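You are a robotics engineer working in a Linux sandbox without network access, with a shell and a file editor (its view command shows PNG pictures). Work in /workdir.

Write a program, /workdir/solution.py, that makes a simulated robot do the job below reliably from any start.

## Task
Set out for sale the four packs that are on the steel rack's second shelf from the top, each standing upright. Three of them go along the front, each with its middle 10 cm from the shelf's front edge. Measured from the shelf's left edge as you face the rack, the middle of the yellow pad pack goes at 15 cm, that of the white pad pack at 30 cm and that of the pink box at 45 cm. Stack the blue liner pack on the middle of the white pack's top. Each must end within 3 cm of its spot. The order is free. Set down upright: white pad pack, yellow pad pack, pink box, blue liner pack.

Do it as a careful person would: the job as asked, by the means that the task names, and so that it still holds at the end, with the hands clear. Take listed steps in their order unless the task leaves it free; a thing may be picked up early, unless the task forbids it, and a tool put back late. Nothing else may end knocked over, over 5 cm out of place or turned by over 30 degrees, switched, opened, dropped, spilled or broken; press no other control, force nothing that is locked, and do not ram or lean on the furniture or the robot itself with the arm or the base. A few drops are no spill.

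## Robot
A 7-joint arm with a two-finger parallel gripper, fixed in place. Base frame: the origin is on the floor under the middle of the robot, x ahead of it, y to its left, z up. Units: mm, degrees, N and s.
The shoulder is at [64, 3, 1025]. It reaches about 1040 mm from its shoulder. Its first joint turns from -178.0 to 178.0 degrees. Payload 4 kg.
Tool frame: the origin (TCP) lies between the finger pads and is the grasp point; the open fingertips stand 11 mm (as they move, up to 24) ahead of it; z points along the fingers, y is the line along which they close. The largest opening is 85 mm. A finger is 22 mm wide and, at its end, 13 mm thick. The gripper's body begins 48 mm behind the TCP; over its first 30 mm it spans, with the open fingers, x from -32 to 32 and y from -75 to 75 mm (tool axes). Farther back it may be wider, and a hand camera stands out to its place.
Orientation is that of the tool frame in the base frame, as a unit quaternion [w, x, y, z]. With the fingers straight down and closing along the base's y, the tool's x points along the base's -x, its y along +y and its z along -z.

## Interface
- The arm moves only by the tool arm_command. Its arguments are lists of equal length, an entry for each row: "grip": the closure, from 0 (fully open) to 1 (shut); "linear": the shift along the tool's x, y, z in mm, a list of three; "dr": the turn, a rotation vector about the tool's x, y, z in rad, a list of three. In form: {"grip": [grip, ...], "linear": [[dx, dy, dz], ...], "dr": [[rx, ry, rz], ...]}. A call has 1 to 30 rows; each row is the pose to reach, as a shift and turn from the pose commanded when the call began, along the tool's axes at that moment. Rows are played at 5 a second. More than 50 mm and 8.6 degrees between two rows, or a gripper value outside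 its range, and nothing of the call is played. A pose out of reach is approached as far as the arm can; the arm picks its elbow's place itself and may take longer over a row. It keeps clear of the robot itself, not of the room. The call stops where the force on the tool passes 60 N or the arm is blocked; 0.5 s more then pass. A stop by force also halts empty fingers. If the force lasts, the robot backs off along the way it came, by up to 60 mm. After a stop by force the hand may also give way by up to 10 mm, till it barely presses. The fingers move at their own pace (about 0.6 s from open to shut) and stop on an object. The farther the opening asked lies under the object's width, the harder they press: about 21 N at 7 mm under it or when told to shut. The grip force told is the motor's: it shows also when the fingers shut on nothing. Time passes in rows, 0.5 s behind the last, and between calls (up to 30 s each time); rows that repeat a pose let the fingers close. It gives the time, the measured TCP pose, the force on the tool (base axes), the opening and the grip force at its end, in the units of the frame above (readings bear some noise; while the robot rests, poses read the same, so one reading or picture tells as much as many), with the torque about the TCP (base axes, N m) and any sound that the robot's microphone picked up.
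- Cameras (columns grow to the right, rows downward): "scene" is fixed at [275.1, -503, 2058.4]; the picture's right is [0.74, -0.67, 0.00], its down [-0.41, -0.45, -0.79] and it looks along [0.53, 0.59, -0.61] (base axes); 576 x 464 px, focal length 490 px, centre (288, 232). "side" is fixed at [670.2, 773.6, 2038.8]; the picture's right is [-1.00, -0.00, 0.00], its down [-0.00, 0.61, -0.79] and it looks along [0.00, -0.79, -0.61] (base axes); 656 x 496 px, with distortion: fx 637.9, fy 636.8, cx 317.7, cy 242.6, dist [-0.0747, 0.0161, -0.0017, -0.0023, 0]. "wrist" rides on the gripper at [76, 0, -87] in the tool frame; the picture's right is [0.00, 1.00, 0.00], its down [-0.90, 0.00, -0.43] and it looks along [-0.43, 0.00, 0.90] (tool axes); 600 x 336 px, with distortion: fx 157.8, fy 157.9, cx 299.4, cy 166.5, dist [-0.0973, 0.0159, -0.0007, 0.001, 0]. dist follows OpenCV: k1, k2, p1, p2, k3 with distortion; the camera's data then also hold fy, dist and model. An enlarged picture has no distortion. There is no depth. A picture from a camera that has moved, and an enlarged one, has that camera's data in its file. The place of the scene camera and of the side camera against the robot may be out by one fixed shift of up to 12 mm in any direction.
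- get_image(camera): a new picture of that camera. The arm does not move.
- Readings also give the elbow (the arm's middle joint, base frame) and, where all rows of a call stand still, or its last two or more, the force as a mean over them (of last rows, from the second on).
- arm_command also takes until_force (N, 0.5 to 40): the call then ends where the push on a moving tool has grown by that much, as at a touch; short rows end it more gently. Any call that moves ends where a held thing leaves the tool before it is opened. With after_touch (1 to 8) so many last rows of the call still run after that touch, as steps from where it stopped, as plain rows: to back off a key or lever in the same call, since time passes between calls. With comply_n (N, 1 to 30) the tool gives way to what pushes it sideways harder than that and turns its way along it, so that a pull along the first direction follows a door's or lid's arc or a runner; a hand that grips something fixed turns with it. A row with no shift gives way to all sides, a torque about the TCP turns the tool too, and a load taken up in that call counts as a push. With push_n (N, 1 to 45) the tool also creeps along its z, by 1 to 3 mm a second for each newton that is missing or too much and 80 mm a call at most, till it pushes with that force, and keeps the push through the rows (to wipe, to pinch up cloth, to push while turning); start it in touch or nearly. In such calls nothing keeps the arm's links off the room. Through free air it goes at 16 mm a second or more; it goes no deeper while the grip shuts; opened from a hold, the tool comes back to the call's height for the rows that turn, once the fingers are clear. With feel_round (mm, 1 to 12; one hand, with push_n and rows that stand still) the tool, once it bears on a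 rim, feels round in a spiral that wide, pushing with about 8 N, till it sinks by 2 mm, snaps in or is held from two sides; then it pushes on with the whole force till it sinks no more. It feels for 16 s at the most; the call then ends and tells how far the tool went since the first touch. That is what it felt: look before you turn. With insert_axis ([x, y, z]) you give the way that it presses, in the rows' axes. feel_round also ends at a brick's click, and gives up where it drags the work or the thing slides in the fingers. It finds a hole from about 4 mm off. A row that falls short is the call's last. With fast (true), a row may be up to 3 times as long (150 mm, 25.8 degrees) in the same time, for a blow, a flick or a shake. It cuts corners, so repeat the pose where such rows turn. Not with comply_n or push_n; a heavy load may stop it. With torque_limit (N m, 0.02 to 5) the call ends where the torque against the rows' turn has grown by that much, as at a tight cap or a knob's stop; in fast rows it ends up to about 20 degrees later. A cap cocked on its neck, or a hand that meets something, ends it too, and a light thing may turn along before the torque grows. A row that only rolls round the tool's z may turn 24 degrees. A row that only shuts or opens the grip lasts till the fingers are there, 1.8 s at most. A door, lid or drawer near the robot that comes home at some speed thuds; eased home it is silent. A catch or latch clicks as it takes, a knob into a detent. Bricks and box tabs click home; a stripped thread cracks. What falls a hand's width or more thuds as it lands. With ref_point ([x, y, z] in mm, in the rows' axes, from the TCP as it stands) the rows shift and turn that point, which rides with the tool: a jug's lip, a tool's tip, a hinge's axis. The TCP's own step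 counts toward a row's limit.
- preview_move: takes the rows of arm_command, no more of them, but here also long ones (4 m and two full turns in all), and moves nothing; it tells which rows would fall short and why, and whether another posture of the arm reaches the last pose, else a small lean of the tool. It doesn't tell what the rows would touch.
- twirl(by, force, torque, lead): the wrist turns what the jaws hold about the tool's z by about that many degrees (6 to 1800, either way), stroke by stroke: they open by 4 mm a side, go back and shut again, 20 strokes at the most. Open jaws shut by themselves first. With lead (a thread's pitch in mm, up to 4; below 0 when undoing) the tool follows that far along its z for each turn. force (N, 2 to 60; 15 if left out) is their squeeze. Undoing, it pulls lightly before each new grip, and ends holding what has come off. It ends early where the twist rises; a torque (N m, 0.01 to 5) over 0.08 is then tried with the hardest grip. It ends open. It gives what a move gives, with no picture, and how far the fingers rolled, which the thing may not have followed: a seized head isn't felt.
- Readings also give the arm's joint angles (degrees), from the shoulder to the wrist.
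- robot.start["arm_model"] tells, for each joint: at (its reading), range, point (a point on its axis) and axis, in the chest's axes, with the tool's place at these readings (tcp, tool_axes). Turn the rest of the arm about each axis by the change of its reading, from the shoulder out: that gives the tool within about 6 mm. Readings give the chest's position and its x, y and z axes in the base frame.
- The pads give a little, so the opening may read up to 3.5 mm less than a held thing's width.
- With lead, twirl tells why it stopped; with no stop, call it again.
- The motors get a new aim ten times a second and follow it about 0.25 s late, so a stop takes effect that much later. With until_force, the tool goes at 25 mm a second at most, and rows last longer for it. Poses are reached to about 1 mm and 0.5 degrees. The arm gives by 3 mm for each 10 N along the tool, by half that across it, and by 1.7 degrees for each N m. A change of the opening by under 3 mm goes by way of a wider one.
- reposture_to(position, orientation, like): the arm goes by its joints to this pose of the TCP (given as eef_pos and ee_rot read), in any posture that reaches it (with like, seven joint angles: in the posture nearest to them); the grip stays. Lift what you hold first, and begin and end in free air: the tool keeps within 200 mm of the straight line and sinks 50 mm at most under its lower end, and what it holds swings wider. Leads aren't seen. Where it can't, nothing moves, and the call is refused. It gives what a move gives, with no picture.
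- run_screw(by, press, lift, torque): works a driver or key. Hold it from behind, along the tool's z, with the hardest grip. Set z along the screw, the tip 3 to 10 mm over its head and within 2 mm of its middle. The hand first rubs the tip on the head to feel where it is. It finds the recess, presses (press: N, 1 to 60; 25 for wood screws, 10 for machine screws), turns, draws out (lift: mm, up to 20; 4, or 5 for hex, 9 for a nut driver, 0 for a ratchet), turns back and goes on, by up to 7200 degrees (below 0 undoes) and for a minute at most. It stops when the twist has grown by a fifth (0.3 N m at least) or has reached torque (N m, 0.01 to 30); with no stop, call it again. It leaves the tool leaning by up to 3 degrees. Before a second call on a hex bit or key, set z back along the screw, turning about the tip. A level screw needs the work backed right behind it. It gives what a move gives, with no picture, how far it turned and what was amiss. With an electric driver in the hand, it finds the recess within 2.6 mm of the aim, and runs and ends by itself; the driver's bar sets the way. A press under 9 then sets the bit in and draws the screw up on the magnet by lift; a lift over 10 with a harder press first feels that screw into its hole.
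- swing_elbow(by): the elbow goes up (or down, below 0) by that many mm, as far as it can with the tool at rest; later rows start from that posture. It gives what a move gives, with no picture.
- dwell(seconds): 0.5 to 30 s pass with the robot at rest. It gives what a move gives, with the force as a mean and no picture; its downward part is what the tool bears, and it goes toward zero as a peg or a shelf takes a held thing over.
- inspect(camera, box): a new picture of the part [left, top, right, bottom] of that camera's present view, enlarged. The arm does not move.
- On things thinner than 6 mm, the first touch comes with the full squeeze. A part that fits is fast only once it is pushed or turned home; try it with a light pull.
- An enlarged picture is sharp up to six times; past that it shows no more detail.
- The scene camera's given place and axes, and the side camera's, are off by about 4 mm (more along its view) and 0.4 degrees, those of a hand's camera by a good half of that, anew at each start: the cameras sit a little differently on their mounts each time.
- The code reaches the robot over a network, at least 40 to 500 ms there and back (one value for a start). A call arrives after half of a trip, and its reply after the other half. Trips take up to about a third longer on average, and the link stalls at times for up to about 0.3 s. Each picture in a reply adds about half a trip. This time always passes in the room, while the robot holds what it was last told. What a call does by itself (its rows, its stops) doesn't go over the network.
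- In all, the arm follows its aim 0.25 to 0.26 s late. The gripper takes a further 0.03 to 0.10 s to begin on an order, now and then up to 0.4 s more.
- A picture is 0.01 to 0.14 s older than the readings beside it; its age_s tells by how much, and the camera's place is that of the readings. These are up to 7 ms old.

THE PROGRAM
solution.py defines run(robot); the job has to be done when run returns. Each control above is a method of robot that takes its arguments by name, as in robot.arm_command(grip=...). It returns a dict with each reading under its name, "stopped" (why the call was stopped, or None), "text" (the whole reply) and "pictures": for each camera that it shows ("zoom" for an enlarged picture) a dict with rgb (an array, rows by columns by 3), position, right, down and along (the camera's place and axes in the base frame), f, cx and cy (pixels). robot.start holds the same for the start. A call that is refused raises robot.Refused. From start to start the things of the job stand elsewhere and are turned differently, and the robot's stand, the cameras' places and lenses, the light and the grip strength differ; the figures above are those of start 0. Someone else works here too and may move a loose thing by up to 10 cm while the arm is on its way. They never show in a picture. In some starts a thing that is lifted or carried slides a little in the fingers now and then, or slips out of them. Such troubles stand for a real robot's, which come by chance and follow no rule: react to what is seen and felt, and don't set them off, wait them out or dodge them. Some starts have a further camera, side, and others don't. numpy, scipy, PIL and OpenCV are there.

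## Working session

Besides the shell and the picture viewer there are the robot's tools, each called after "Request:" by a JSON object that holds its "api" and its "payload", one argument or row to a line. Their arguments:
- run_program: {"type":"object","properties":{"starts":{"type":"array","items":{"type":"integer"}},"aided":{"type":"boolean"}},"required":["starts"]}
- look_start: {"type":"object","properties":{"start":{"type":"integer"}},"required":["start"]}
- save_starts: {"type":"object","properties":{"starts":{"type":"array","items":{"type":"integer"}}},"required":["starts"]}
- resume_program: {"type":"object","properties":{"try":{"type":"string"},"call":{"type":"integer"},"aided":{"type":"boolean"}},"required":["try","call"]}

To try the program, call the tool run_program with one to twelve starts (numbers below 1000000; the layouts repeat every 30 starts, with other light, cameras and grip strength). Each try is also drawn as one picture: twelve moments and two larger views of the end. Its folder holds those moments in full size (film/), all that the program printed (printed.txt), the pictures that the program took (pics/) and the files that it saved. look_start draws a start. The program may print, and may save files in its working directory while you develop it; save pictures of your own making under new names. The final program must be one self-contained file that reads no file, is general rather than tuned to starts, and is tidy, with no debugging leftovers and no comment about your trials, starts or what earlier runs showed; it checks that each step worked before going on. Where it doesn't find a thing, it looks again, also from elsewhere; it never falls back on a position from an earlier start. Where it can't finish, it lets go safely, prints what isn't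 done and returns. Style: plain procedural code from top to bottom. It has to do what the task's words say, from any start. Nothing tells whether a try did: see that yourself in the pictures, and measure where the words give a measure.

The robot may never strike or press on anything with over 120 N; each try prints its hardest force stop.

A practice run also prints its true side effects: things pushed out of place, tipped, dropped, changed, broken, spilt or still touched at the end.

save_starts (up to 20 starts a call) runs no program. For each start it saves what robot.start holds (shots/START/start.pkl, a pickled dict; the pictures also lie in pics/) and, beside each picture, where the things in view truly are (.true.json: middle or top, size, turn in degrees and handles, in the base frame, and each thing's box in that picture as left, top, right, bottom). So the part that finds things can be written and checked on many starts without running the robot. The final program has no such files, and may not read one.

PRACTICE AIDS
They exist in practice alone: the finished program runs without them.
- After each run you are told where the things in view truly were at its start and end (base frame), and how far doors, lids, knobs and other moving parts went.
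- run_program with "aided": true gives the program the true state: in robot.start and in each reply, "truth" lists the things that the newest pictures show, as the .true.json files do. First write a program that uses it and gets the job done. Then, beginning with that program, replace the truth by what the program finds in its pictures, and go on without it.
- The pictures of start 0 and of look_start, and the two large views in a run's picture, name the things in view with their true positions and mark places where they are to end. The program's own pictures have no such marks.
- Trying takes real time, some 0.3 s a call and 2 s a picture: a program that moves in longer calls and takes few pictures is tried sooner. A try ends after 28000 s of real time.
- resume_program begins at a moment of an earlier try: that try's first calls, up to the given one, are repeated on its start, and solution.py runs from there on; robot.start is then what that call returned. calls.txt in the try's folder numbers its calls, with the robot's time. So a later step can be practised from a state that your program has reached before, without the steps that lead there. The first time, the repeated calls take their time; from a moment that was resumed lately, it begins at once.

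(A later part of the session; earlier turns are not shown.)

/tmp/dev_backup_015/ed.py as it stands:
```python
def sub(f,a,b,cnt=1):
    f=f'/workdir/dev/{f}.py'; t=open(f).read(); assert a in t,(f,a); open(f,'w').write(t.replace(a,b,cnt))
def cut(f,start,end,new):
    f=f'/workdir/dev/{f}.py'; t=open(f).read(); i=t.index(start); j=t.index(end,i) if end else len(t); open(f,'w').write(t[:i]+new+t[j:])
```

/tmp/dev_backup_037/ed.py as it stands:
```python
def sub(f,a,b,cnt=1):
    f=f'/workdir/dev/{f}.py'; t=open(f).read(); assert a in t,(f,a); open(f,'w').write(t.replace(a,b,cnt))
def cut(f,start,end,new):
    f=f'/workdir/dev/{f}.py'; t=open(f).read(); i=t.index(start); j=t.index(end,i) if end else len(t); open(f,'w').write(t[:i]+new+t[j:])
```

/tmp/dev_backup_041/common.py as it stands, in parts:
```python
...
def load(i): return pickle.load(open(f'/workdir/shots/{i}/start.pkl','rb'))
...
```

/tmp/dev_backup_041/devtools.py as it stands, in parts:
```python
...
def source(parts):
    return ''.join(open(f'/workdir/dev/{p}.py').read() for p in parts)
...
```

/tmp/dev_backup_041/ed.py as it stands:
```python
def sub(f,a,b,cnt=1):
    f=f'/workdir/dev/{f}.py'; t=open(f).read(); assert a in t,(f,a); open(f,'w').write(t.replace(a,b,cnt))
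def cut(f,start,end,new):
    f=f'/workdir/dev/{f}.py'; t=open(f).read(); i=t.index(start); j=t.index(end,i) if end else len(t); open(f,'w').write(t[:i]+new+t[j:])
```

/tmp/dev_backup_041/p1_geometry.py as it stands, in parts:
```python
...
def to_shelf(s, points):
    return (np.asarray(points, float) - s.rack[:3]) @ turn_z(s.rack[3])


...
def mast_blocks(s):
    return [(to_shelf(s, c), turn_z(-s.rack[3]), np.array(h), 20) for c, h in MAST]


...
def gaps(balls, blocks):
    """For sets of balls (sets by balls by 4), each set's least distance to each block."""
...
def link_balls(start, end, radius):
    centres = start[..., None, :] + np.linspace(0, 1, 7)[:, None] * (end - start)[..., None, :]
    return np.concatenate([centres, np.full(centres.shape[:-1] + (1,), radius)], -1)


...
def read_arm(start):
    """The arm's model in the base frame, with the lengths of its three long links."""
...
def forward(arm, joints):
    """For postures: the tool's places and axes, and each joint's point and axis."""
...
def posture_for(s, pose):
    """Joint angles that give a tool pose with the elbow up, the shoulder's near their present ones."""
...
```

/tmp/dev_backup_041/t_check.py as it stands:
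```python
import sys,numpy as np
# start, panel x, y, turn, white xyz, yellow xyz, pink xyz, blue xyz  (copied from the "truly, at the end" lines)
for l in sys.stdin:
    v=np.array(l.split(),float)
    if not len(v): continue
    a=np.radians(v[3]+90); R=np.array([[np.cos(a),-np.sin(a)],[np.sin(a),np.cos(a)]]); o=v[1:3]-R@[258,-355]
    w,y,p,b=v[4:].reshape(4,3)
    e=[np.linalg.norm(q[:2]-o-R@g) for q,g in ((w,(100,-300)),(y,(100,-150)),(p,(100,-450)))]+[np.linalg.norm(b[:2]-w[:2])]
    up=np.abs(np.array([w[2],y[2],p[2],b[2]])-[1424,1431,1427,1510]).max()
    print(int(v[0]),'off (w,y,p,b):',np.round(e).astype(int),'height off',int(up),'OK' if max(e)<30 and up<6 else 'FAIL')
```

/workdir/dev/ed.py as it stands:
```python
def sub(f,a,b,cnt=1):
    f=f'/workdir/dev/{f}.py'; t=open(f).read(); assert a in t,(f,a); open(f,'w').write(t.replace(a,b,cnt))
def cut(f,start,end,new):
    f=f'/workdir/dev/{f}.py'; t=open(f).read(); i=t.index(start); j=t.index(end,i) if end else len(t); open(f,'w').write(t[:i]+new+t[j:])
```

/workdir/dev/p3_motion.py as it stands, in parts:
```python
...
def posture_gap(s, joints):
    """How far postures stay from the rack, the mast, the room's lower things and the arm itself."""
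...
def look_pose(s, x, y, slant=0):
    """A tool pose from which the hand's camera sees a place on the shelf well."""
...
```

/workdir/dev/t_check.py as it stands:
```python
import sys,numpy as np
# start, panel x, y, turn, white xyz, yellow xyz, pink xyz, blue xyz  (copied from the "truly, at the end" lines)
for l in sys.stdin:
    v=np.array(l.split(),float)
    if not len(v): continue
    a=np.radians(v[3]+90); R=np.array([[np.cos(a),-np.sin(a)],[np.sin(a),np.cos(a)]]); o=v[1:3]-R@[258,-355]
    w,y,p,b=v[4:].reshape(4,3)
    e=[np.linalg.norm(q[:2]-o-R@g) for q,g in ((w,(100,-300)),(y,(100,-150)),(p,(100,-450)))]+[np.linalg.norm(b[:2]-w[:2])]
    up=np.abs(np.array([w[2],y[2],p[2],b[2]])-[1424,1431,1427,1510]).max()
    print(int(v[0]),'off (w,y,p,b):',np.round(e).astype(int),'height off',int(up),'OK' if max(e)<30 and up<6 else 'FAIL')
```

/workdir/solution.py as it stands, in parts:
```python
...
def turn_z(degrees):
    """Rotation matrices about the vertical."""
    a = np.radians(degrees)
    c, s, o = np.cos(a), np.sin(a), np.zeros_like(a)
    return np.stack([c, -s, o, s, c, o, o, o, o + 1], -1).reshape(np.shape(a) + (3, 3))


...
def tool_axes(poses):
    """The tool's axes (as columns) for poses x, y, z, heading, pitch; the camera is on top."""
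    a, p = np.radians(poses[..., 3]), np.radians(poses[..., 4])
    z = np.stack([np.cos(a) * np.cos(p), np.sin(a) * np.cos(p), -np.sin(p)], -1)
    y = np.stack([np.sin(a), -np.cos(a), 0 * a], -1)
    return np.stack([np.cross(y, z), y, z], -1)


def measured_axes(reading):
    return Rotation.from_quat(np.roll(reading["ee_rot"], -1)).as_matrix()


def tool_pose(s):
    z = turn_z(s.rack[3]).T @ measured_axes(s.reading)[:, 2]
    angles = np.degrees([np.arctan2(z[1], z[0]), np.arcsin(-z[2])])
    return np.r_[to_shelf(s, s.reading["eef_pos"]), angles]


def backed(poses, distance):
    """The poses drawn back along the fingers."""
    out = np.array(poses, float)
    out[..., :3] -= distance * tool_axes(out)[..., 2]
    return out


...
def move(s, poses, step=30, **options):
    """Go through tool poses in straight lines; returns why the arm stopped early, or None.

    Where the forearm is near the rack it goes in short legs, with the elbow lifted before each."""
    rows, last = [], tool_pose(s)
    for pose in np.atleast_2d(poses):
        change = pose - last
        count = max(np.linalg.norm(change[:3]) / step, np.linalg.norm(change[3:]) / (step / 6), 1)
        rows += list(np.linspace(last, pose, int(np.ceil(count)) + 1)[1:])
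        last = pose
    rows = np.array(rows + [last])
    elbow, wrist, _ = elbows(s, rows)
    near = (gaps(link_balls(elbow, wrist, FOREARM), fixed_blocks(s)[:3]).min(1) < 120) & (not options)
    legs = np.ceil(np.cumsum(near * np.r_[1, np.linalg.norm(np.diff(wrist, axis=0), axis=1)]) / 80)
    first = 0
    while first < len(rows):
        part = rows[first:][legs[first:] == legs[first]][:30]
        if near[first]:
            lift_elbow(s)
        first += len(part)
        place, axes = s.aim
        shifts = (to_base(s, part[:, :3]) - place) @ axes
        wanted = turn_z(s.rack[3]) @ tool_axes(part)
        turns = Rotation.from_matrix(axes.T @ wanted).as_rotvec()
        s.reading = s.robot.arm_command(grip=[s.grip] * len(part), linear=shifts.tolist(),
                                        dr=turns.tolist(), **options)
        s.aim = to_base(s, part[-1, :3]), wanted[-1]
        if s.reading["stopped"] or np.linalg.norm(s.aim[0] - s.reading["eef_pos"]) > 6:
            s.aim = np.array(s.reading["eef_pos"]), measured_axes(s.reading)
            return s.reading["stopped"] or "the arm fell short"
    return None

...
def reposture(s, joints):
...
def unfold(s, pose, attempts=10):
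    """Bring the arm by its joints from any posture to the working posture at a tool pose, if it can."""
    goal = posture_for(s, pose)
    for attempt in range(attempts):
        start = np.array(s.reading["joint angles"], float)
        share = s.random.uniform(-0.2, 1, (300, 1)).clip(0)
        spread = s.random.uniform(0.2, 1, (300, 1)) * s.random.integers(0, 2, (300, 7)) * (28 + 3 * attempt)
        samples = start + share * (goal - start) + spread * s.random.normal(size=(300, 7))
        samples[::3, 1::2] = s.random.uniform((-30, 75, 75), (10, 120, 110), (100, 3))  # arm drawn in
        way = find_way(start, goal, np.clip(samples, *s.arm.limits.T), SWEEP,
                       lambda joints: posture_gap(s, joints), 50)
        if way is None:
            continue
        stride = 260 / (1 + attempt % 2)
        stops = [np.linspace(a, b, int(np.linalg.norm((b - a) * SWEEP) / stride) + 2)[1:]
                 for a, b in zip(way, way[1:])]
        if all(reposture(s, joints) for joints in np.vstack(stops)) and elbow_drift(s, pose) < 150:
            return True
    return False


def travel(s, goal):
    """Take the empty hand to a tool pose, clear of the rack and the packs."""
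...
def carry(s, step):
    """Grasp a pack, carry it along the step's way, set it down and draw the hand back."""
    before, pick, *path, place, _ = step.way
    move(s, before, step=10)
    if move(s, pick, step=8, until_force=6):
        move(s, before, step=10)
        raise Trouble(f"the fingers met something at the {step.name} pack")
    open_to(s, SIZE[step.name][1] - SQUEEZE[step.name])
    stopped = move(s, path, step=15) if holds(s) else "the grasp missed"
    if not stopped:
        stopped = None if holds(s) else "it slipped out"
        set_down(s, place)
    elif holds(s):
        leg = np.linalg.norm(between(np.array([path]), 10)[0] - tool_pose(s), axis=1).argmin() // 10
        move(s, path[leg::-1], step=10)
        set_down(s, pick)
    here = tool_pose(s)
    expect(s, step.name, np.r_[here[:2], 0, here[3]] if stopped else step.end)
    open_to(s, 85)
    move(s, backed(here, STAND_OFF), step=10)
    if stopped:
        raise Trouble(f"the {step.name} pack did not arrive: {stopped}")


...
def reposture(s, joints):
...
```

```bash
cd /workdir/dev; cat > t_102.py <<'E'
from devtools import *
import common
exec(source(['p0_head','p1_geometry','p2a_rack','p3_motion']))
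np.set_printoptions(precision=0,suppress=True,linewidth=170)
st=common.load(102); rack=np.array([600,400,1377,0.])
s=SimpleNamespace(arm=read_arm(st),rack=rack,reading=st,packs={},random=np.random.default_rng(0))
Q=np.array([[-111,-26,-73,90,-25,98,-144],[-88,-8,-56,84,-22,96,-116],[-55,-10,-32,74,-16,88,-75],[-38,-11,-19,70,-13,84,-54],[-22,-13,-7,65,-10,80,-34],[-13,-14,0,63,-8,77,-23.]])
pose=look_pose(s,20,-450); g=posture_for(s,pose); Q=np.vstack([Q,g])
tcp,axes,pts,_=forward(s.arm,Q); P=to_shelf(s,pts)
for k,q in enumerate(Q):
    up=link_balls(P[k:k+1,1],P[k:k+1,3],52); fo=link_balls(P[k:k+1,3],P[k:k+1,5],45)
    print(q,'elbow',pts[k,3],'wrist',pts[k,5],'tcp',tcp[k],'mast up/fore',gaps(up,mast_blocks(s))[0],gaps(fo,mast_blocks(s))[0],'gap',posture_gap(s,q))
print(pose, s.arm.limits)
E
python t_102.py; grep -l "REFUSED\|False" ../runs/*/events.txt 2>/dev/null | head -20; grep -h "reposture.*False" ../runs/*/events.txt | head -30
```

```text
[-111.  -26.  -73.   90.  -25.   98. -144.] elbow [ 119.  181. 1400.] wrist [ 374.    1. 1438.] tcp [ 371.    3. 1128.] mast up/fore [72. 80.] [108.  87.] gap [84.]
[ -88.   -8.  -56.   84.  -22.   96. -116.] elbow [  50.   63. 1441.] wrist [ 318.  -90. 1497.] tcp [ 378.  -32. 1199.] mast up/fore [51. 19.] [58. 26.] gap [54.]
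[-55. -10. -32.  74. -16.  88. -75.] elbow [  11.   59. 1438.] wrist [ 281.  -38. 1568.] tcp [ 427.  -35. 1295.] mast up/fore [25. 19.] [32. 23.] gap [54.]
[-38. -11. -19.  70. -13.  84. -54.] elbow [  -8.   46. 1437.] wrist [ 253.  -28. 1596.] tcp [ 440.  -36. 1350.] mast up/fore [26. 27.] [33. 22.] gap [57.]
[-22. -13.  -7.  65. -10.  80. -34.] elbow [ -31.   31. 1435.] wrist [ 212.  -23. 1627.] tcp [ 443.  -36. 1422.] mast up/fore [34. 38.] [41. 28.] gap [63.]
[-13. -14.   0.  63.  -8.  77. -23.] elbow [ -40.   18. 1433.] wrist [ 192.  -29. 1639.] tcp [ 444.  -44. 1460.] mast up/fore [46. 48.] [53. 35.] gap [70.]
[ 10. -15.  15.  56.  -3.  71.   6.] elbow [ -43.  -23. 1432.] wrist [ 163.  -50. 1668.] tcp [ 450.  -50. 1552.] mast up/fore [85. 79.] [93. 67.] gap [102.]
[-150. -450.  175.    0.   22.] [[-171.  171.]
 [-122.  122.]
 [-171.  171.]
 [   6.  141.]
 [-171.  171.]
 [-113.  113.]
 [-171.  171.]]
../runs/035_start27/events.txt
   reposture [-41.   2.  -6.  34. -22.  92.  11.] -> [  3. -10.   2.  33.   1.  88.  -0.] False [ -25. -442.  146.   -7.   35.] t 307.6
```

View /workdir/runs/047_start102/pics/000_side.png

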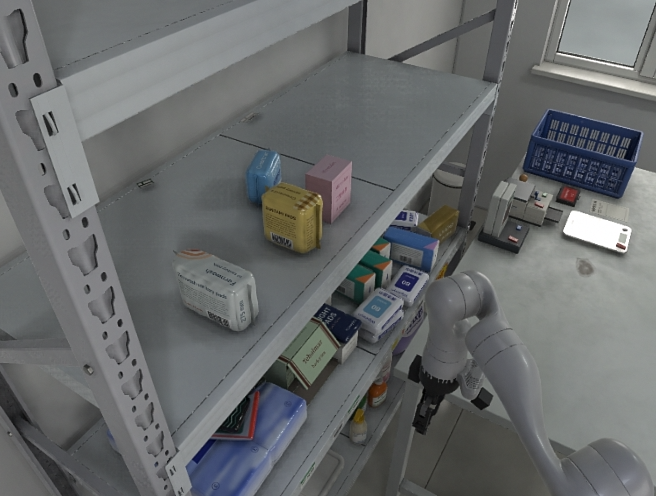

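```bash
cd /workdir; cp /tmp/sol_047.py solution.py; cat >> solution.py <<'E'

np.set_printoptions(precision=0,suppress=True,linewidth=200)
def run(robot):
    import pickle
    st=pickle.load(open('/workdir/shots/102/start.pkl','rb'))
    s=SimpleNamespace(robot=robot,reading=robot.start,arm=read_arm(st),rack=np.array([600,400,1377,0.]),packs={},random=np.random.default_rng(0))
    home=np.array(robot.start['joint angles'],float); print(home)
    T=[np.array(q,float) for q in ([-21,-13,-7,65,-10,80,-34],[-13,-14,0,63,-8,77,-23],[10,-15,15,56,-3,71,6],[-28,-12,-12,67,-11,82,-44])]
    T+=[T[k%2]+s.random.normal(size=7)*sd for sd in (2,6,12) for k in range(10)]
    for q in T:
        g=posture_gap(s,np.linspace(home,q,8)).min()
        if g<45: continue
        ok=reposture(s,q); p=forward(s.arm,q)
        print(q,'elb',p[2][0,3],'tcp',p[0][0],'gap',round(g),'OK' if ok else 'REFUSED',np.array(s.reading['joint angles']) if ok else '',end=' ')
        if ok: print('back',reposture(s,home),end='')
        print()
E
```

```text
(no output)
```

Request:
{"api": "resume_program", "payload": {
  "try": "047_start102",
  "call": 4,
  "aided": true
}}

```text
start 102: the program ran to its end; ended at 110 s after 47 calls; force stops 0; side effects: none; picture: runs/050_start102/film.png
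truly, at the start (base frame, mm): white pad pack middle [718.0, 174.0, 1424.0], turned 0.0 degrees; third shelf's left panel top [858.0, 45.0, 1377.0], turned -90.0 degrees; yellow pad pack middle [711.0, -42.0, 1431.0], turned 0.0 degrees; pink tampon box middle [706.0, -165.0, 1427.0], turned -88.0 degrees; blue liner pack middle [853.0, -146.0, 1418.0], turned -68.0 degrees; upper tea carton flap middle [721.0, -133.0, 929.0], turned to 41.9 degrees (shut 0.0, open 140.0)
truly, at the end (base frame, mm): white pad pack middle [718.0, 174.0, 1424.0], turned 0.0 degrees; third shelf's left panel top [858.0, 45.0, 1377.0], turned -90.0 degrees; yellow pad pack middle [711.0, -42.0, 1431.0], turned 0.0 degrees; pink tampon box middle [706.0, -165.0, 1427.0], turned -88.0 degrees; blue liner pack middle [853.0, -146.0, 1418.0], turned -68.0 degrees
truly, parts that move: upper tea carton flap turns from 0 (shut) to 140 (open) degrees: 41.9 at the start, 41.9 to 41.9 on the way, 41.9 at the end
1401.] gap 56 OK [-19. -11.  -7.  64.  -7.  84. -30.] back True
[-10. -13.  -2.  63.  -7.  74. -22.] elb [ -36.   12. 1434.] tcp [ 459.  -16. 1465.] gap 56 REFUSED  
[-20. -12.  -9.  64. -11.  78. -31.] elb [ -22.   24. 1437.] tcp [ 464.   -5. 1433.] gap 56 OK [-20. -12.  -9.  64. -11.  78. -30.] back True
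[-14. -13.  -1.  66.  -5.  78. -27.] elb [ -36.   18. 1434.] tcp [ 442.  -60. 1422.] gap 56 OK [-16. -13.  -1.  66.  -6.  78. -27.] back True
[-21.  -9.  -1.  61.   1.  72. -38.] elb [  -3.   18. 1440.] tcp [ 472. -150. 1457.] gap 56 OK [-22.  -9.  -2.  61.   0.  73. -38.] back True
[ -7. -14.  12.  64. -12.  75. -30.] elb [ -38.    7. 1434.] tcp [ 448.  -91. 1462.] gap 56 OK [ -8. -14.  12.  64. -12.  75. -30.] back True
[-29.  -9.  -4.  73. -15.  90. -36.] elb [  -2.   28. 1440.] tcp [ 408.  -74. 1311.] gap 56 OK [-28.  -9.  -3.  73. -14.  90. -36.] back True
[ -4. -17.  -4.  64.  -2.  78. -27.] elb [ -61.    2. 1428.] tcp [ 423.   25. 1457.] gap 54 OK [ -2. -17.  -4.  65.  -1.  78. -27.] back True
[-21. -18.   4.  49.  -6.  74. -22.] elb [ -65.   41. 1424.] tcp [ 369. -119. 1616.] gap 47 REFUSED  
[-21. -12.  -3.  60.  -1.  84. -29.] elb [ -22.   26. 1437.] tcp [ 420. -108. 1433.] gap 56 OK [-22. -12.  -3.  60.  -2.  85. -29.] back True
[ -6.  -9.   5.  63. -17.  76. -28.] elb [  -8.    2. 1440.] tcp [ 485.   -0. 1435.] gap 56 OK [ -9.  -9.   3.  64. -18.  76. -27.] back True
[-30. -11. -10.  59. -16.  82. -32.] elb [ -16.   37. 1437.] tcp [ 452.  -29. 1459.] gap 56 OK [-30. -12. -11.  59. -16.  82. -32.] back True
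[ -5. -14.   6.  71.  -1.  63. -16.] elb [ -42.    4. 1433.] tcp [ 483.  -88. 1447.] gap 56 OK [ -6. -14.   6.  71.  -2.  63. -15.] back True
[-17.  -8.  -3.  70.  -6.  76. -57.] elb [   3.   12. 1441.] tcp [ 482.  -72. 1364.] gap 56 OK [-18.  -8.  -3.  70.  -7.  76. -56.] back True
[-14. -24.  13.  60.  -7.  67. -29.] elb [-104.   36. 1411.] tcp [ 343. -157. 1597.] gap 47 OK [-15. -24.  13.  60.  -8.  67. -28.] back True
[-17. -20.  -3.  85.  -9.  78. -41.] elb [ -82.   37. 1419.] tcp [ 387.  -28. 1311.] gap 50 OK [-16. -20.  -3.  85.  -8.  78. -41.] back True
[ -1.  -2.   6.  66.   1.  84. -27.] elb [  46.   -5. 1445.] tcp [ 488.  -58. 1323.] gap 56 OK [-14.  -2.  -6.  65.   0.  85. -26.] back True
[-14. -15. -12.  71. -16.  97. -30.] elb [ -51.   21. 1430.] tcp [ 347.   93. 1334.] gap 53 REFUSED  
[ -4.  -4.  -6.  65. -24.  71.  -6.] elb [  27.   -3. 1444.] tcp [ 516.  133. 1412.] gap 56 OK [ -6.  -4.  -8.  65. -24.  71.  -6.] back True
```

```bash
cd /workdir; head -16 runs/050_start102/printed.txt
```

```text
[-37. -12. -18.  70. -13.  83. -54.]
[-21. -13.  -7.  65. -10.  80. -34.] elb [ -31.   29. 1435.] tcp [ 444.  -30. 1422.] gap 56 REFUSED  
[-13. -14.   0.  63.  -8.  77. -23.] elb [ -40.   18. 1433.] tcp [ 444.  -44. 1460.] gap 56 REFUSED  
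[ 10. -15.  15.  56.  -3.  71.   6.] elb [ -45.  -24. 1432.] tcp [ 449.  -49. 1550.] gap 56 OK [  9. -15.  15.  56.  -4.  71.   7.] back True
[-28. -12. -12.  67. -11.  82. -44.] elb [ -21.   37. 1436.] tcp [ 443.  -33. 1390.] gap 56 OK [-29. -12. -12.  67. -12.  82. -44.] back True
[-21. -13.  -6.  65. -11.  81. -31.] elb [ -33.   29. 1434.] tcp [ 439.  -31. 1421.] gap 56 REFUSED  
[-11. -15.  -3.  62.  -8.  72. -23.] elb [ -51.   16. 1430.] tcp [ 447.  -11. 1500.] gap 56 REFUSED  
[-23. -14.  -8.  64.  -9.  82. -34.] elb [ -39.   37. 1432.] tcp [ 426.  -36. 1427.] gap 54 REFUSED  
[-10. -15.   1.  65.  -8.  76. -25.] elb [ -50.   14. 1431.] tcp [ 440.  -32. 1460.] gap 56 REFUSED  
[-22. -13.  -9.  65. -10.  81. -34.] elb [ -28.   29. 1435.] tcp [ 444.  -18. 1418.] gap 56 REFUSED  
[-12. -15.  -0.  65.  -5.  74. -20.] elb [ -50.   18. 1431.] tcp [ 441.  -53. 1465.] gap 56 REFUSED  
[-18. -11.  -6.  64.  -7.  84. -30.] elb [ -22.   21. 1437.] tcp [ 438.  -31. 1401.] gap 56 OK [-19. -11.  -7.  64.  -7.  84. -30.] back True
[-10. -13.  -2.  63.  -7.  74. -22.] elb [ -36.   12. 1434.] tcp [ 459.  -16. 1465.] gap 56 REFUSED  
[-20. -12.  -9.  64. -11.  78. -31.] elb [ -22.   24. 1437.] tcp [ 464.   -5. 1433.] gap 56 OK [-20. -12.  -9.  64. -11.  78. -30.] back True
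[-14. -13.  -1.  66.  -5.  78. -27.] elb [ -36.   18. 1434.] tcp [ 442.  -60. 1422.] gap 56 OK [-16. -13.  -1.  66.  -6.  78. -27.] back True
[-21.  -9.  -1.  61.   1.  72. -38.] elb [  -3.   18. 1440.] tcp [ 472. -150. 1457.] gap 56 OK [-22.  -9.  -2.  61.   0.  73. -38.] back True
```

View /workdir/runs/047_start113/film.png

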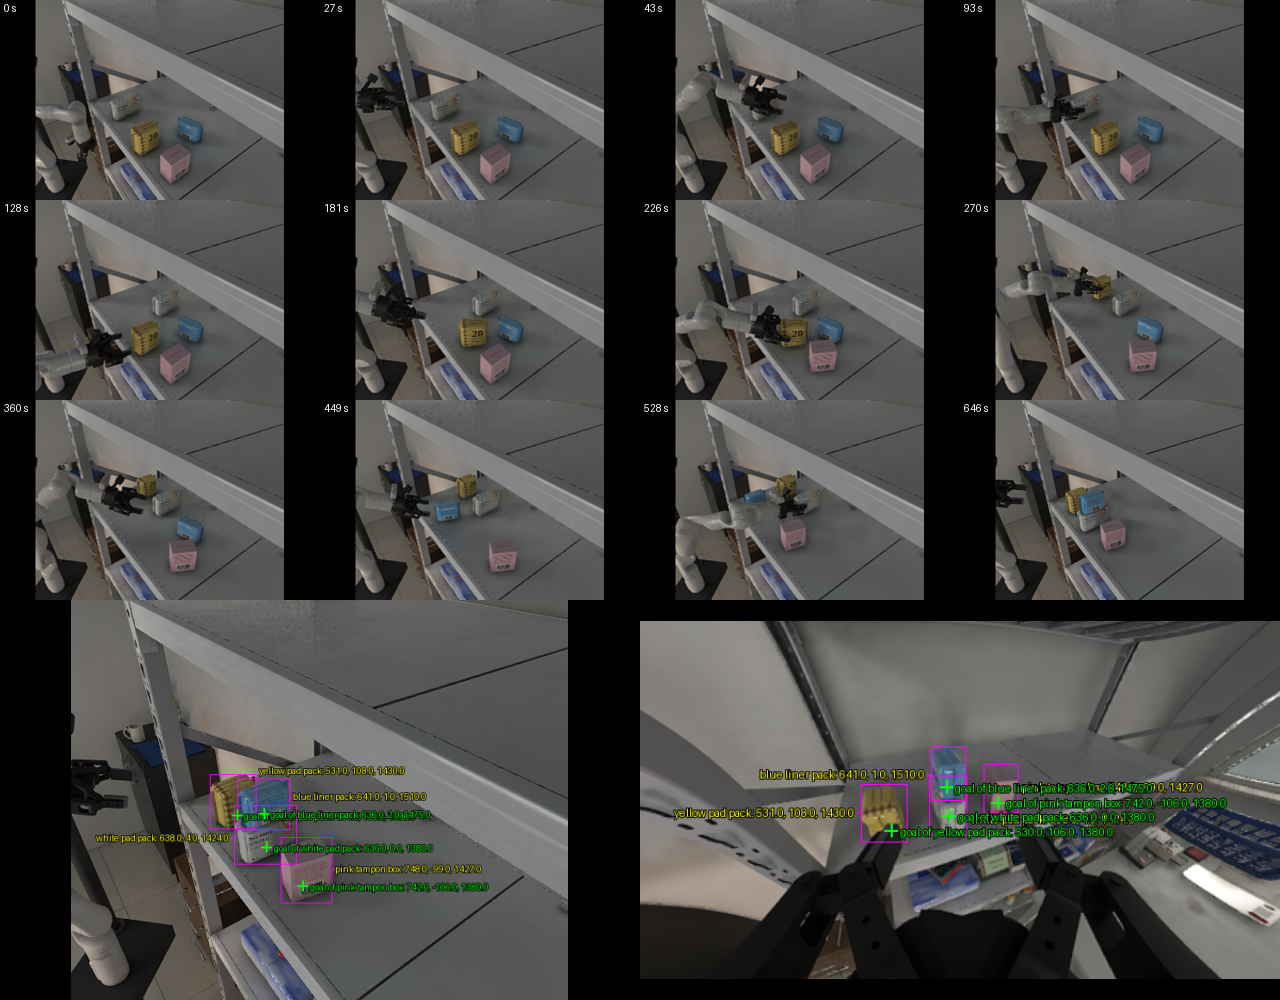

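```bash
cd /workdir; awk '{c=substr($4,1,1); if ($4=="inspect") c="I"; printf "%s%.0f ", c, $2}' runs/047_start113/calls.txt | fold -w 200; echo; cat dev/build.py; cat /tmp/stub.py; tail -n +70 dev/watch.py
```

```text
I0 r6 r11 r15 a17 I17 I18 a20 I20 I21 I23 a27 I27 a32 I32 a37 I38 a42 I43 a49 r51 I51 a78 I78 a83 I83 a86 a90 a92 a96 s98 a100 a102 a105 a107 a110 I110 a116 r119 r121 I122 a128 I128 a161 I161 a165 I16
6 a170 a176 a178 a181 a182 I183 a187 I187 a191 I192 a196 a202 a204 a207 a208 I209 a213 I214 a218 I218 a222 a226 a228 a234 a236 a238 a240 a242 I243 a248 r251 I251 a256 I256 a260 a264 a266 a268 a270 a27
2 a275 a278 a279 a282 I282 a287 r290 r292 I293 a297 a298 I298 a303 I303 a321 I321 a326 a327 I328 a333 a334 I334 a360 I360 a365 a366 I366 a371 a378 a380 a381 a383 a385 I386 a389 I390 a394 a395 a396 I39
7 a401 a405 a406 a409 a411 a415 a417 a420 a422 a424 I425 a430 r433 r436 r439 I440 a445 I445 a449 a453 a455 a458 a461 a463 a465 a467 I468 a474 I474 a479 I479 a483 a487 a489 s491 a495 a497 a499 a500 a50
3 I503 a508 I508 a512 I513 a517 I517 a520 a524 a526 s528 a532 a535 a538 a539 a542 I543 a549 r551 r553 I553 a558 I558 a562 a566 a568 a574 a576 a580 a581 a584 I584 a590 I590 a594 a596 I596 a599 a603 a60
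4 a607 a610 a612 a615 a616 a619 I619 a624 r627 r629 I629 a633 I633 a638 I638 a642 I643 a646 
from devtools import source
open('/workdir/solution.py','w').write(source(['p0_head','p1_geometry','p2a_rack','p2b_packs','p3_motion','p4_plan','p5_run']))
import sys; sys.path.insert(0,'/workdir/dev')
from devtools import source
exec(source(['p0_head','p1_geometry','p2a_rack','p2b_packs','p3_motion','p4_plan','p5_run','watch']))
    ev('PLAN',' '.join(f"{x.name[0]}{'' if in_place(x.after,x.name) else ':'+x.kind[0]+str(x.end[[0,1,3]])}({x.cost:.0f})" for x in p)); return p
_unf=unfold
def unfold(s,pose,*a):
    q=np.array(s.reading['joint angles'],float); goal=posture_for(s,pose)
    ev('  UNFOLD to',pose,goal,'gaps',posture_gap(s,np.array([q,goal])),'drift',round(elbow_drift(s,pose)))
    pickle.dump(dict(q=q,pose=pose,rack=s.rack,arm=s.arm,packs=s.packs,elbow=s.reading['elbow']),open(f'unfold{W.n:03d}.pkl','wb'))
    r=_unf(s,pose,*a)
    if not r: ev("  UNFOLD failed")
    return r
_trav=travel
def travel(s,goal):
    try: return _trav(s,goal)
    except Trouble as e: ev('  TRAVEL failed',goal,str(e)[:60]); raise
_app=approach
def approach(s,step):
    r=_app(s,step)
    if r is None: ev('  APPROACH gave up',step.name,step.kind,step.way[1],sorted(s.doubt))
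    return r
```

```bash
cd /workdir/dev; python - <<'E'
from ed import *
sub('p3_motion','''    rows, last = [], tool_pose(s)
    for pose in np.atleast_2d(poses):
''','''    here = tool_pose(s)
    roll = Rotation.from_matrix(tool_axes(here).T @ turn_z(-s.rack[3]) @ s.aim[1]).as_rotvec()[2]
    rows, last = [], np.r_[here, np.degrees(roll)]
    for pose in np.pad(np.atleast_2d(poses), ((0, 0), (0, 1))):  # any roll ends on the first line
''')
sub('p3_motion','''wanted = turn_z(s.rack[3]) @ tool_axes(part)
''','''wanted = turn_z(s.rack[3]) @ tool_axes(part) @ turn_z(part[:, 5])
''')
sub('p3_motion','''    """Bring the arm by its joints from any posture to the working posture at a tool pose, if it can."""
    goal = posture_for(s, pose)
    for attempt in range(attempts):
        start = np.array(s.reading["joint angles"], float)
''','''    """Bring the arm by its joints from any posture to the working posture at a tool pose, if it can.

    The robot may refuse a posture, so later attempts stop elsewhere and end a little farther back."""
    for attempt in range(attempts):
        start = np.array(s.reading["joint angles"], float)
        goal = posture_for(s, backed(pose, 20 * (attempt // 2)))
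''')
sub('p3_motion','''stride = 260 / (1 + attempt % 2)''','''stride = (260, 130, 420)[attempt % 3]''')
E
python build.py; diff /tmp/sol_047.py ../solution.py; cp ../solution.py /tmp/sol_051.py
cd /workdir; cat >> solution.py <<'E'

np.set_printoptions(precision=0,suppress=True,linewidth=200)
def run(robot):
    import pickle
    st=pickle.load(open('/workdir/shots/102/start.pkl','rb'))
    s=SimpleNamespace(robot=robot,reading=robot.start,arm=read_arm(st),rack=np.array([600,400,1377,0.]),packs={},random=np.random.default_rng(0),grip=0,aim=(np.array(robot.start['eef_pos']),measured_axes(robot.start)))
    home=np.array(robot.start['joint angles'],float)
    pose=look_pose(s,20,-450)
    print('unfold',unfold(s,pose),tool_pose(s),pose,s.reading['clock'])
    print('back',reposture(s,home),tool_pose(s),measured_axes(s.reading)[2,1]*57)
    travel(s,pose); print('travel',tool_pose(s),measured_axes(s.reading)[2,1]*57,np.array(s.reading['joint angles']))
E
```

```text
568,569c568,571
<     rows, last = [], tool_pose(s)
<     for pose in np.atleast_2d(poses):
---
>     here = tool_pose(s)
>     roll = Rotation.from_matrix(tool_axes(here).T @ turn_z(-s.rack[3]) @ s.aim[1]).as_rotvec()[2]
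>     rows, last = [], np.r_[here, np.degrees(roll)]
>     for pose in np.pad(np.atleast_2d(poses), ((0, 0), (0, 1))):  # any roll ends on the first line
586c588
<         wanted = turn_z(s.rack[3]) @ tool_axes(part)
---
>         wanted = turn_z(s.rack[3]) @ tool_axes(part) @ turn_z(part[:, 5])
650,651c652,654
<     """Bring the arm by its joints from any posture to the working posture at a tool pose, if it can."""
<     goal = posture_for(s, pose)
---
>     """Bring the arm by its joints from any posture to the working posture at a tool pose, if it can.
> 
>     The robot may refuse a posture, so later attempts stop elsewhere and end a little farther back."""
653a657
>         goal = posture_for(s, backed(pose, 20 * (attempt // 2)))
662c666
<         stride = 260 / (1 + attempt % 2)
---
>         stride = (260, 130, 420)[attempt % 3]
```

Request:
{"api": "resume_program", "payload": {
  "try": "047_start102",
  "call": 4,
  "aided": true
}}

```text
start 102: the program ran to its end; ended at 27 s after 5 calls; force stops 0; side effects: none; picture: runs/051_start102/film.png
truly, at the start (base frame, mm): white pad pack middle [718.0, 174.0, 1424.0], turned 0.0 degrees; third shelf's left panel top [858.0, 45.0, 1377.0], turned -90.0 degrees; yellow pad pack middle [711.0, -42.0, 1431.0], turned 0.0 degrees; pink tampon box middle [706.0, -165.0, 1427.0], turned -88.0 degrees; blue liner pack middle [853.0, -146.0, 1418.0], turned -68.0 degrees; upper tea carton flap middle [721.0, -133.0, 929.0], turned to 41.9 degrees (shut 0.0, open 140.0)
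truly, at the end (base frame, mm): white pad pack middle [718.0, 174.0, 1424.0], turned 0.0 degrees; third shelf's left panel top [858.0, 45.0, 1377.0], turned -90.0 degrees; yellow pad pack middle [711.0, -42.0, 1431.0], turned 0.0 degrees; pink tampon box middle [706.0, -165.0, 1427.0], turned -88.0 degrees; blue liner pack middle [853.0, -146.0, 1418.0], turned -68.0 degrees
truly, parts that move: upper tea carton flap turns from 0 (shut) to 140 (open) degrees: 41.9 at the start, 41.9 to 41.9 on the way, 41.9 at the end
unfold True [-168. -450.  183.   -0.   22.] [-150. -450.  175.    0.   22.] 18.5
back True [-160. -436.  -20.   -3.   51.] -32.63866643602006
travel [-149. -450.  175.    0.   22.] -0.1250661939998761 [-43. -13.  -7.  55. -35.  76.  23.]
```

```bash
cd /workdir/dev; python build.py; cmp ../solution.py /tmp/sol_051.py && echo restored
```

```text
restored
```

Request:
{"api": "run_program", "payload": {
  "starts": [102,114,115,116,117,118,119,120,121,122,123,124]
}}

```text
start 102: the program ran to its end; ended at 487 s after 165 calls; force stops 0; side effects: none; picture: runs/052_start102/film.png
truly, at the start (base frame, mm): white pad pack middle [718.0, 174.0, 1424.0], turned 0.0 degrees; third shelf's left panel top [858.0, 45.0, 1377.0], turned -90.0 degrees; yellow pad pack middle [711.0, -42.0, 1431.0], turned 0.0 degrees; pink tampon box middle [706.0, -165.0, 1427.0], turned -88.0 degrees; blue liner pack middle [853.0, -146.0, 1418.0], turned -68.0 degrees; upper tea carton flap middle [721.0, -133.0, 929.0], turned to 41.9 degrees (shut 0.0, open 140.0)
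truly, at the end (base frame, mm): white pad pack middle [705.0, 105.0, 1424.0]; third shelf's left panel top [858.0, 45.0, 1377.0], turned -90.0 degrees; yellow pad pack middle [703.0, 255.0, 1430.0]; pink tampon box middle [704.0, -45.0, 1427.0]; blue liner pack middle [704.0, 102.0, 1510.0]
truly, parts that move: upper tea carton flap turns from 0 (shut) to 140 (open) degrees: 41.9 at the start, 41.9 to 41.9 on the way, 41.9 at the end
All four packs are set out.

start 114: the program ran to its end; ended at 392 s after 152 calls; force stops 0; side effects: none; picture: runs/052_start114/film.png
truly, at the start (base frame, mm): white pad pack middle [724.0, 305.0, 1424.0], turned 0.0 degrees; yellow pad pack middle [642.0, 8.0, 1431.0], turned 0.0 degrees; pink tampon box middle [671.0, -183.0, 1427.0], turned 165.0 degrees; blue liner pack middle [790.0, -103.0, 1418.0], turned 89.0 degrees; upper tea carton flap middle [671.0, -83.0, 929.0], turned to 41.9 degrees (shut 0.0, open 140.0); lower tea carton flap middle [671.0, -83.0, 821.0], turned to 86.0 degrees (shut 0.0, open 86.0)
truly, at the end (base frame, mm): white pad pack middle [654.0, 154.0, 1423.0]; third shelf's left panel top [808.0, 95.0, 1377.0], turned -90.0 degrees; yellow pad pack middle [650.0, 303.0, 1430.0]; pink tampon box middle [651.0, 3.0, 1427.0]; blue liner pack middle [654.0, 157.0, 1508.0]
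truly, parts that move: upper tea carton flap turns from 0 (shut) to 140 (open) degrees: 41.9 at the start, 41.9 to 41.9 on the way, 41.9 at the end; lower tea carton flap turns from 0 (shut) to 86 (open) degrees: 86 at the start, 86 to 86 on the way, 86 at the end
All four packs are set out.

start 115: the program ran to its end; ended at 415 s after 152 calls; force stops 0; side effects: none; picture: runs/052_start115/film.png
truly, at the start (base frame, mm): white pad pack middle [757.0, 206.0, 1424.0], turned 0.0 degrees; third shelf's left panel top [858.0, -55.0, 1377.0], turned -90.0 degrees; yellow pad pack middle [677.0, -130.0, 1431.0], turned 0.0 degrees; pink tampon box middle [684.0, -310.0, 1427.0], turned -62.0 degrees; blue liner pack middle [841.0, -208.0, 1418.0], turned -151.0 degrees
truly, at the end (base frame, mm): white pad pack middle [705.0, 6.0, 1424.0]; third shelf's left panel top [858.0, -55.0, 1377.0], turned -90.0 degrees; yellow pad pack middle [704.0, 152.0, 1430.0]; pink tampon box middle [703.0, -148.0, 1427.0]; blue liner pack middle [702.0, -3.0, 1510.0]
All four packs are set out.

start 116: the program ran to its end; ended at 436 s after 155 calls; force stops 0; side effects: none; picture: runs/052_start116/film.png
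truly, at the start (base frame, mm): white pad pack middle [715.0, 183.0, 1424.0], turned 0.0 degrees; third shelf's left panel top [858.0, -55.0, 1377.0], turned -90.0 degrees; yellow pad pack middle [688.0, -156.0, 1431.0], turned 0.0 degrees; pink tampon box middle [726.0, -270.0, 1427.0], turned 79.0 degrees; blue liner pack middle [835.0, -220.0, 1418.0], turned -74.0 degrees
truly, at the end (base frame, mm): white pad pack middle [704.0, 3.0, 1424.0]; third shelf's left panel top [858.0, -55.0, 1377.0], turned -90.0 degrees; yellow pad pack middle [702.0, 151.0, 1430.0]; pink tampon box middle [704.0, -150.0, 1427.0]; blue liner pack middle [703.0, 2.0, 1510.0]
All four packs are set out.

start 117: the program ran to its end; ended at 315 s after 123 calls; force stops 0; side effects: none; picture: runs/052_start117/film.png
truly, at the start (base frame, mm): white pad pack middle [668.0, 117.0, 1424.0], turned 0.0 degrees; third shelf's left panel top [758.0, -55.0, 1377.0], turned -90.0 degrees; yellow pad pack middle [575.0, -168.0, 1431.0], turned 0.0 degrees; pink tampon box middle [603.0, -322.0, 1427.0], turned -71.0 degrees; blue liner pack middle [732.0, -216.0, 1418.0], turned -145.0 degrees; upper tea carton flap middle [621.0, -233.0, 929.0], turned to 41.9 degrees (shut 0.0, open 140.0); black night pad pack middle [745.0, 29.0, 933.0], turned -74.0 degrees; barley tea drink box middle [691.0, -179.0, 882.0], turned -90.0 degrees; black night pad pack middle [764.0, -62.0, 938.0], turned -81.0 degrees; lower tea carton flap middle [621.0, -233.0, 821.0], turned to 86.0 degrees (shut 0.0, open 86.0)
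truly, at the end (base frame, mm): white pad pack middle [602.0, -2.0, 1424.0]; third shelf's left panel top [758.0, -55.0, 1377.0], turned -90.0 degrees; yellow pad pack middle [605.0, 149.0, 1430.0]; pink tampon box middle [602.0, -151.0, 1427.0]; blue liner pack middle [606.0, 4.0, 1510.0]
truly, parts that move: upper tea carton flap turns from 0 (shut) to 140 (open) degrees: 41.9 at the start, 41.9 to 41.9 on the way, 41.9 at the end; lower tea carton flap turns from 0 (shut) to 86 (open) degrees: 86 at the start, 86 to 86 on the way, 86 at the end
All four packs are set out.

start 118: the program ran to its end; ended at 304 s after 125 calls; force stops 0; side effects: none; picture: runs/052_start118/film.png
truly, at the start (base frame, mm): white pad pack middle [721.0, 116.0, 1424.0], turned 0.0 degrees; third shelf's left panel top [808.0, -5.0, 1377.0], turned -90.0 degrees; yellow pad pack middle [671.0, -92.0, 1431.0], turned 0.0 degrees; pink tampon box middle [644.0, -267.0, 1427.0], turned -178.0 degrees; blue liner pack middle [778.0, -204.0, 1418.0], turned 16.0 degrees; upper tea carton flap middle [671.0, -183.0, 929.0], turned to 41.9 degrees (shut 0.0, open 140.0)
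truly, at the end (base frame, mm): white pad pack middle [654.0, 54.0, 1424.0]; third shelf's left panel top [808.0, -5.0, 1377.0], turned -90.0 degrees; yellow pad pack middle [654.0, 201.0, 1430.0]; pink tampon box middle [652.0, -99.0, 1427.0]; blue liner pack middle [652.0, 50.0, 1508.0]
truly, parts that move: upper tea carton flap turns from 0 (shut) to 140 (open) degrees: 41.9 at the start, 41.9 to 41.9 on the way, 41.9 at the end
All four packs are set out.

start 119: the program ran to its end; ended at 295 s after 113 calls; force stops 0; side effects: none; picture: runs/052_start119/film.png
truly, at the start (base frame, mm): white pad pack middle [751.0, 331.0, 1424.0], turned 0.0 degrees; third shelf's left panel top [858.0, 45.0, 1377.0], turned -90.0 degrees; yellow pad pack middle [700.0, -67.0, 1431.0], turned 0.0 degrees; pink tampon box middle [704.0, -217.0, 1427.0], turned -24.0 degrees; blue liner pack middle [845.0, -128.0, 1418.0], turned 152.0 degrees; upper tea carton flap middle [721.0, -133.0, 929.0], turned to 41.9 degrees (shut 0.0, open 140.0)
truly, at the end (base frame, mm): white pad pack middle [703.0, 101.0, 1423.0]; third shelf's left panel top [858.0, 45.0, 1377.0], turned -90.0 degrees; yellow pad pack middle [703.0, 254.0, 1430.0]; pink tampon box middle [702.0, -53.0, 1427.0]; blue liner pack middle [704.0, 98.0, 1508.0]
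truly, parts that move: upper tea carton flap turns from 0 (shut) to 140 (open) degrees: 41.9 at the start, 41.9 to 41.9 on the way, 41.9 at the end
All four packs are set out.

start 120: the program ran to its end; ended at 328 s after 127 calls; force stops 0; side effects: none; picture: runs/052_start120/film.png
truly, at the start (base frame, mm): white pad pack middle [751.0, 280.0, 1424.0], turned 0.0 degrees; third shelf's left panel top [858.0, 45.0, 1377.0], turned -90.0 degrees; yellow pad pack middle [703.0, -68.0, 1431.0], turned 0.0 degrees; pink tampon box middle [675.0, -170.0, 1427.0], turned 51.0 degrees; blue liner pack middle [869.0, -120.0, 1418.0], turned -20.0 degrees; upper tea carton flap middle [721.0, -133.0, 929.0], turned to 41.9 degrees (shut 0.0, open 140.0)
truly, at the end (base frame, mm): white pad pack middle [703.0, 102.0, 1424.0]; third shelf's left panel top [858.0, 45.0, 1377.0], turned -90.0 degrees; yellow pad pack middle [700.0, 253.0, 1430.0]; pink tampon box middle [703.0, -49.0, 1427.0]; blue liner pack middle [701.0, 103.0, 1510.0]
truly, parts that move: upper tea carton flap turns from 0 (shut) to 140 (open) degrees: 41.9 at the start, 41.9 to 41.9 on the way, 41.9 at the end
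All four packs are set out.

start 121: the program ran to its end; ended at 307 s after 119 calls; force stops 0; side effects: none; picture: runs/052_start121/film.png
truly, at the start (base frame, mm): white pad pack middle [749.0, 325.0, 1424.0], turned 0.0 degrees; third shelf's left panel top [858.0, 45.0, 1377.0], turned -90.0 degrees; yellow pad pack middle [690.0, -42.0, 1431.0], turned 0.0 degrees; pink tampon box middle [692.0, -192.0, 1427.0], turned -7.0 degrees; blue liner pack middle [850.0, -112.0, 1418.0], turned -4.0 degrees; upper tea carton flap middle [721.0, -133.0, 929.0], turned to 41.9 degrees (shut 0.0, open 140.0)
truly, at the end (base frame, mm): white pad pack middle [702.0, 103.0, 1423.0]; third shelf's left panel top [858.0, 45.0, 1377.0], turned -90.0 degrees; yellow pad pack middle [703.0, 254.0, 1430.0]; pink tampon box middle [704.0, -48.0, 1427.0]; blue liner pack middle [703.0, 101.0, 1508.0]
truly, parts that move: upper tea carton flap turns from 0 (shut) to 140 (open) degrees: 41.9 at the start, 41.9 to 41.9 on the way, 41.9 at the end
All four packs are set out.

start 122: the program ran to its end; ended at 396 s after 161 calls; force stops 0; side effects: none; picture: runs/052_start122/film.png
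truly, at the start (base frame, mm): white pad pack middle [517.0, 182.0, 1424.0], turned 45.0 degrees; third shelf's left panel top [717.0, 144.0, 1377.0], turned -45.0 degrees; yellow pad pack middle [648.0, -45.0, 1431.0], turned 45.0 degrees; pink tampon box middle [782.0, -181.0, 1427.0], turned 69.0 degrees; blue liner pack middle [856.0, -16.0, 1418.0], turned -2.0 degrees; black night pad pack middle [648.0, 194.0, 933.0], turned -29.0 degrees; bagged cloth pack middle [651.0, 215.0, 912.0], turned -16.0 degrees; black night pad pack middle [726.0, 143.0, 938.0], turned -36.0 degrees; blue tissue multipack middle [648.0, 207.0, 861.0], turned -43.0 degrees; upper tea carton flap middle [746.0, -80.0, 929.0], turned to 41.9 degrees (shut 0.0, open 140.0)
truly, at the end (base frame, mm): white pad pack middle [570.0, 72.0, 1423.0]; third shelf's left panel top [717.0, 144.0, 1377.0], turned -45.0 degrees; yellow pad pack middle [459.0, 178.0, 1430.0]; pink tampon box middle [676.0, -29.0, 1427.0]; blue liner pack middle [568.0, 71.0, 1508.0]
truly, parts that move: upper tea carton flap turns from 0 (shut) to 140 (open) degrees: 41.9 at the start, 41.9 to 41.9 on the way, 41.9 at the end
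All four packs are set out.

start 123: the program ran to its end; ended at 288 s after 115 calls; force stops 0; side effects: none; picture: runs/052_start123/film.png
truly, at the start (base frame, mm): white pad pack middle [772.0, 171.0, 1424.0], turned 0.0 degrees; third shelf's left panel top [858.0, -55.0, 1377.0], turned -90.0 degrees; yellow pad pack middle [725.0, -140.0, 1431.0], turned 0.0 degrees; pink tampon box middle [714.0, -281.0, 1427.0], turned 13.0 degrees; blue liner pack middle [875.0, -220.0, 1418.0], turned -20.0 degrees
truly, at the end (base frame, mm): white pad pack middle [705.0, 3.0, 1423.0]; third shelf's left panel top [858.0, -55.0, 1377.0], turned -90.0 degrees; yellow pad pack middle [704.0, 154.0, 1430.0]; pink tampon box middle [704.0, -148.0, 1427.0]; blue liner pack middle [704.0, -1.0, 1508.0]
All four packs are set out.

start 124: the program ran to its end; ended at 290 s after 120 calls; force stops 0; side effects: none; picture: runs/052_start124/film.png
truly, at the start (base frame, mm): white pad pack middle [722.0, 85.0, 1424.0], turned 0.0 degrees; third shelf's left panel top [858.0, -55.0, 1377.0], turned -90.0 degrees; yellow pad pack middle [734.0, -129.0, 1431.0], turned 0.0 degrees; pink tampon box middle [707.0, -308.0, 1427.0], turned -160.0 degrees; blue liner pack middle [839.0, -226.0, 1418.0], turned 7.0 degrees; upper tea carton flap middle [721.0, -233.0, 929.0], turned to 41.9 degrees (shut 0.0, open 140.0)
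truly, at the end (base frame, mm): white pad pack middle [705.0, 1.0, 1423.0]; third shelf's left panel top [858.0, -55.0, 1377.0], turned -90.0 degrees; yellow pad pack middle [700.0, 149.0, 1430.0]; pink tampon box middle [705.0, -151.0, 1427.0]; blue liner pack middle [701.0, -1.0, 1507.0]
truly, parts that move: upper tea carton flap turns from 0 (shut) to 140 (open) degrees: 41.9 at the start, 41.9 to 41.9 on the way, 41.9 at the end
All four packs are set out.
```

```bash
cd /workdir/dev; python t_check.py <<'E'
102 858 45 -90 705 105 1424 703 255 1430 704 -45 1427 704 102 1510
114 808 95 -90 654 154 1423 650 303 1430 651 3 1427 654 157 1508
115 858 -55 -90 705 6 1424 704 152 1430 703 -148 1427 702 -3 1510
116 858 -55 -90 704 3 1424 702 151 1430 704 -150 1427 703 2 1510
117 758 -55 -90 602 -2 1424 605 149 1430 602 -151 1427 606 4 1510
118 808 -5 -90 654 54 1424 654 201 1430 652 -99 1427 652 50 1508
119 858 45 -90 703 101 1423 703 254 1430 702 -53 1427 704 98 1508
120 858 45 -90 703 102 1424 700 253 1430 703 -49 1427 701 103 1510
121 858 45 -90 702 103 1423 703 254 1430 704 -48 1427 703 101 1508
122 717 144 -45 570 72 1423 459 178 1430 676 -29 1427 568 71 1508
123 858 -55 -90 705 3 1423 704 154 1430 704 -148 1427 704 -1 1508
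124 858 -55 -90 705 1 1423 700 149 1430 705 -151 1427 701 -1 1507
E
python -c "print([n%30 for n in [30005,61206,92407,123608,154809,186010,217211,248413,279614,310815,342016,373217]])"
```

```text
102 off (w,y,p,b): [7 6 6 3] height off 1 OK
114 off (w,y,p,b): [6 3 3 3] height off 2 OK
115 off (w,y,p,b): [8 4 4 9] height off 1 OK
116 off (w,y,p,b): [5 2 4 1] height off 1 OK
117 off (w,y,p,b): [3 5 2 7] height off 1 OK
118 off (w,y,p,b): [6 4 2 4] height off 2 OK
119 off (w,y,p,b): [3 5 4 3] height off 2 OK
120 off (w,y,p,b): [4 3 3 2] height off 1 OK
121 off (w,y,p,b): [4 5 4 2] height off 2 OK
122 off (w,y,p,b): [4 2 7 2] height off 2 OK
123 off (w,y,p,b): [6 6 4 4] height off 2 OK
124 off (w,y,p,b): [5 1 5 4] height off 3 OK
[5, 6, 7, 8, 9, 10, 11, 13, 14, 15, 16, 17]
```

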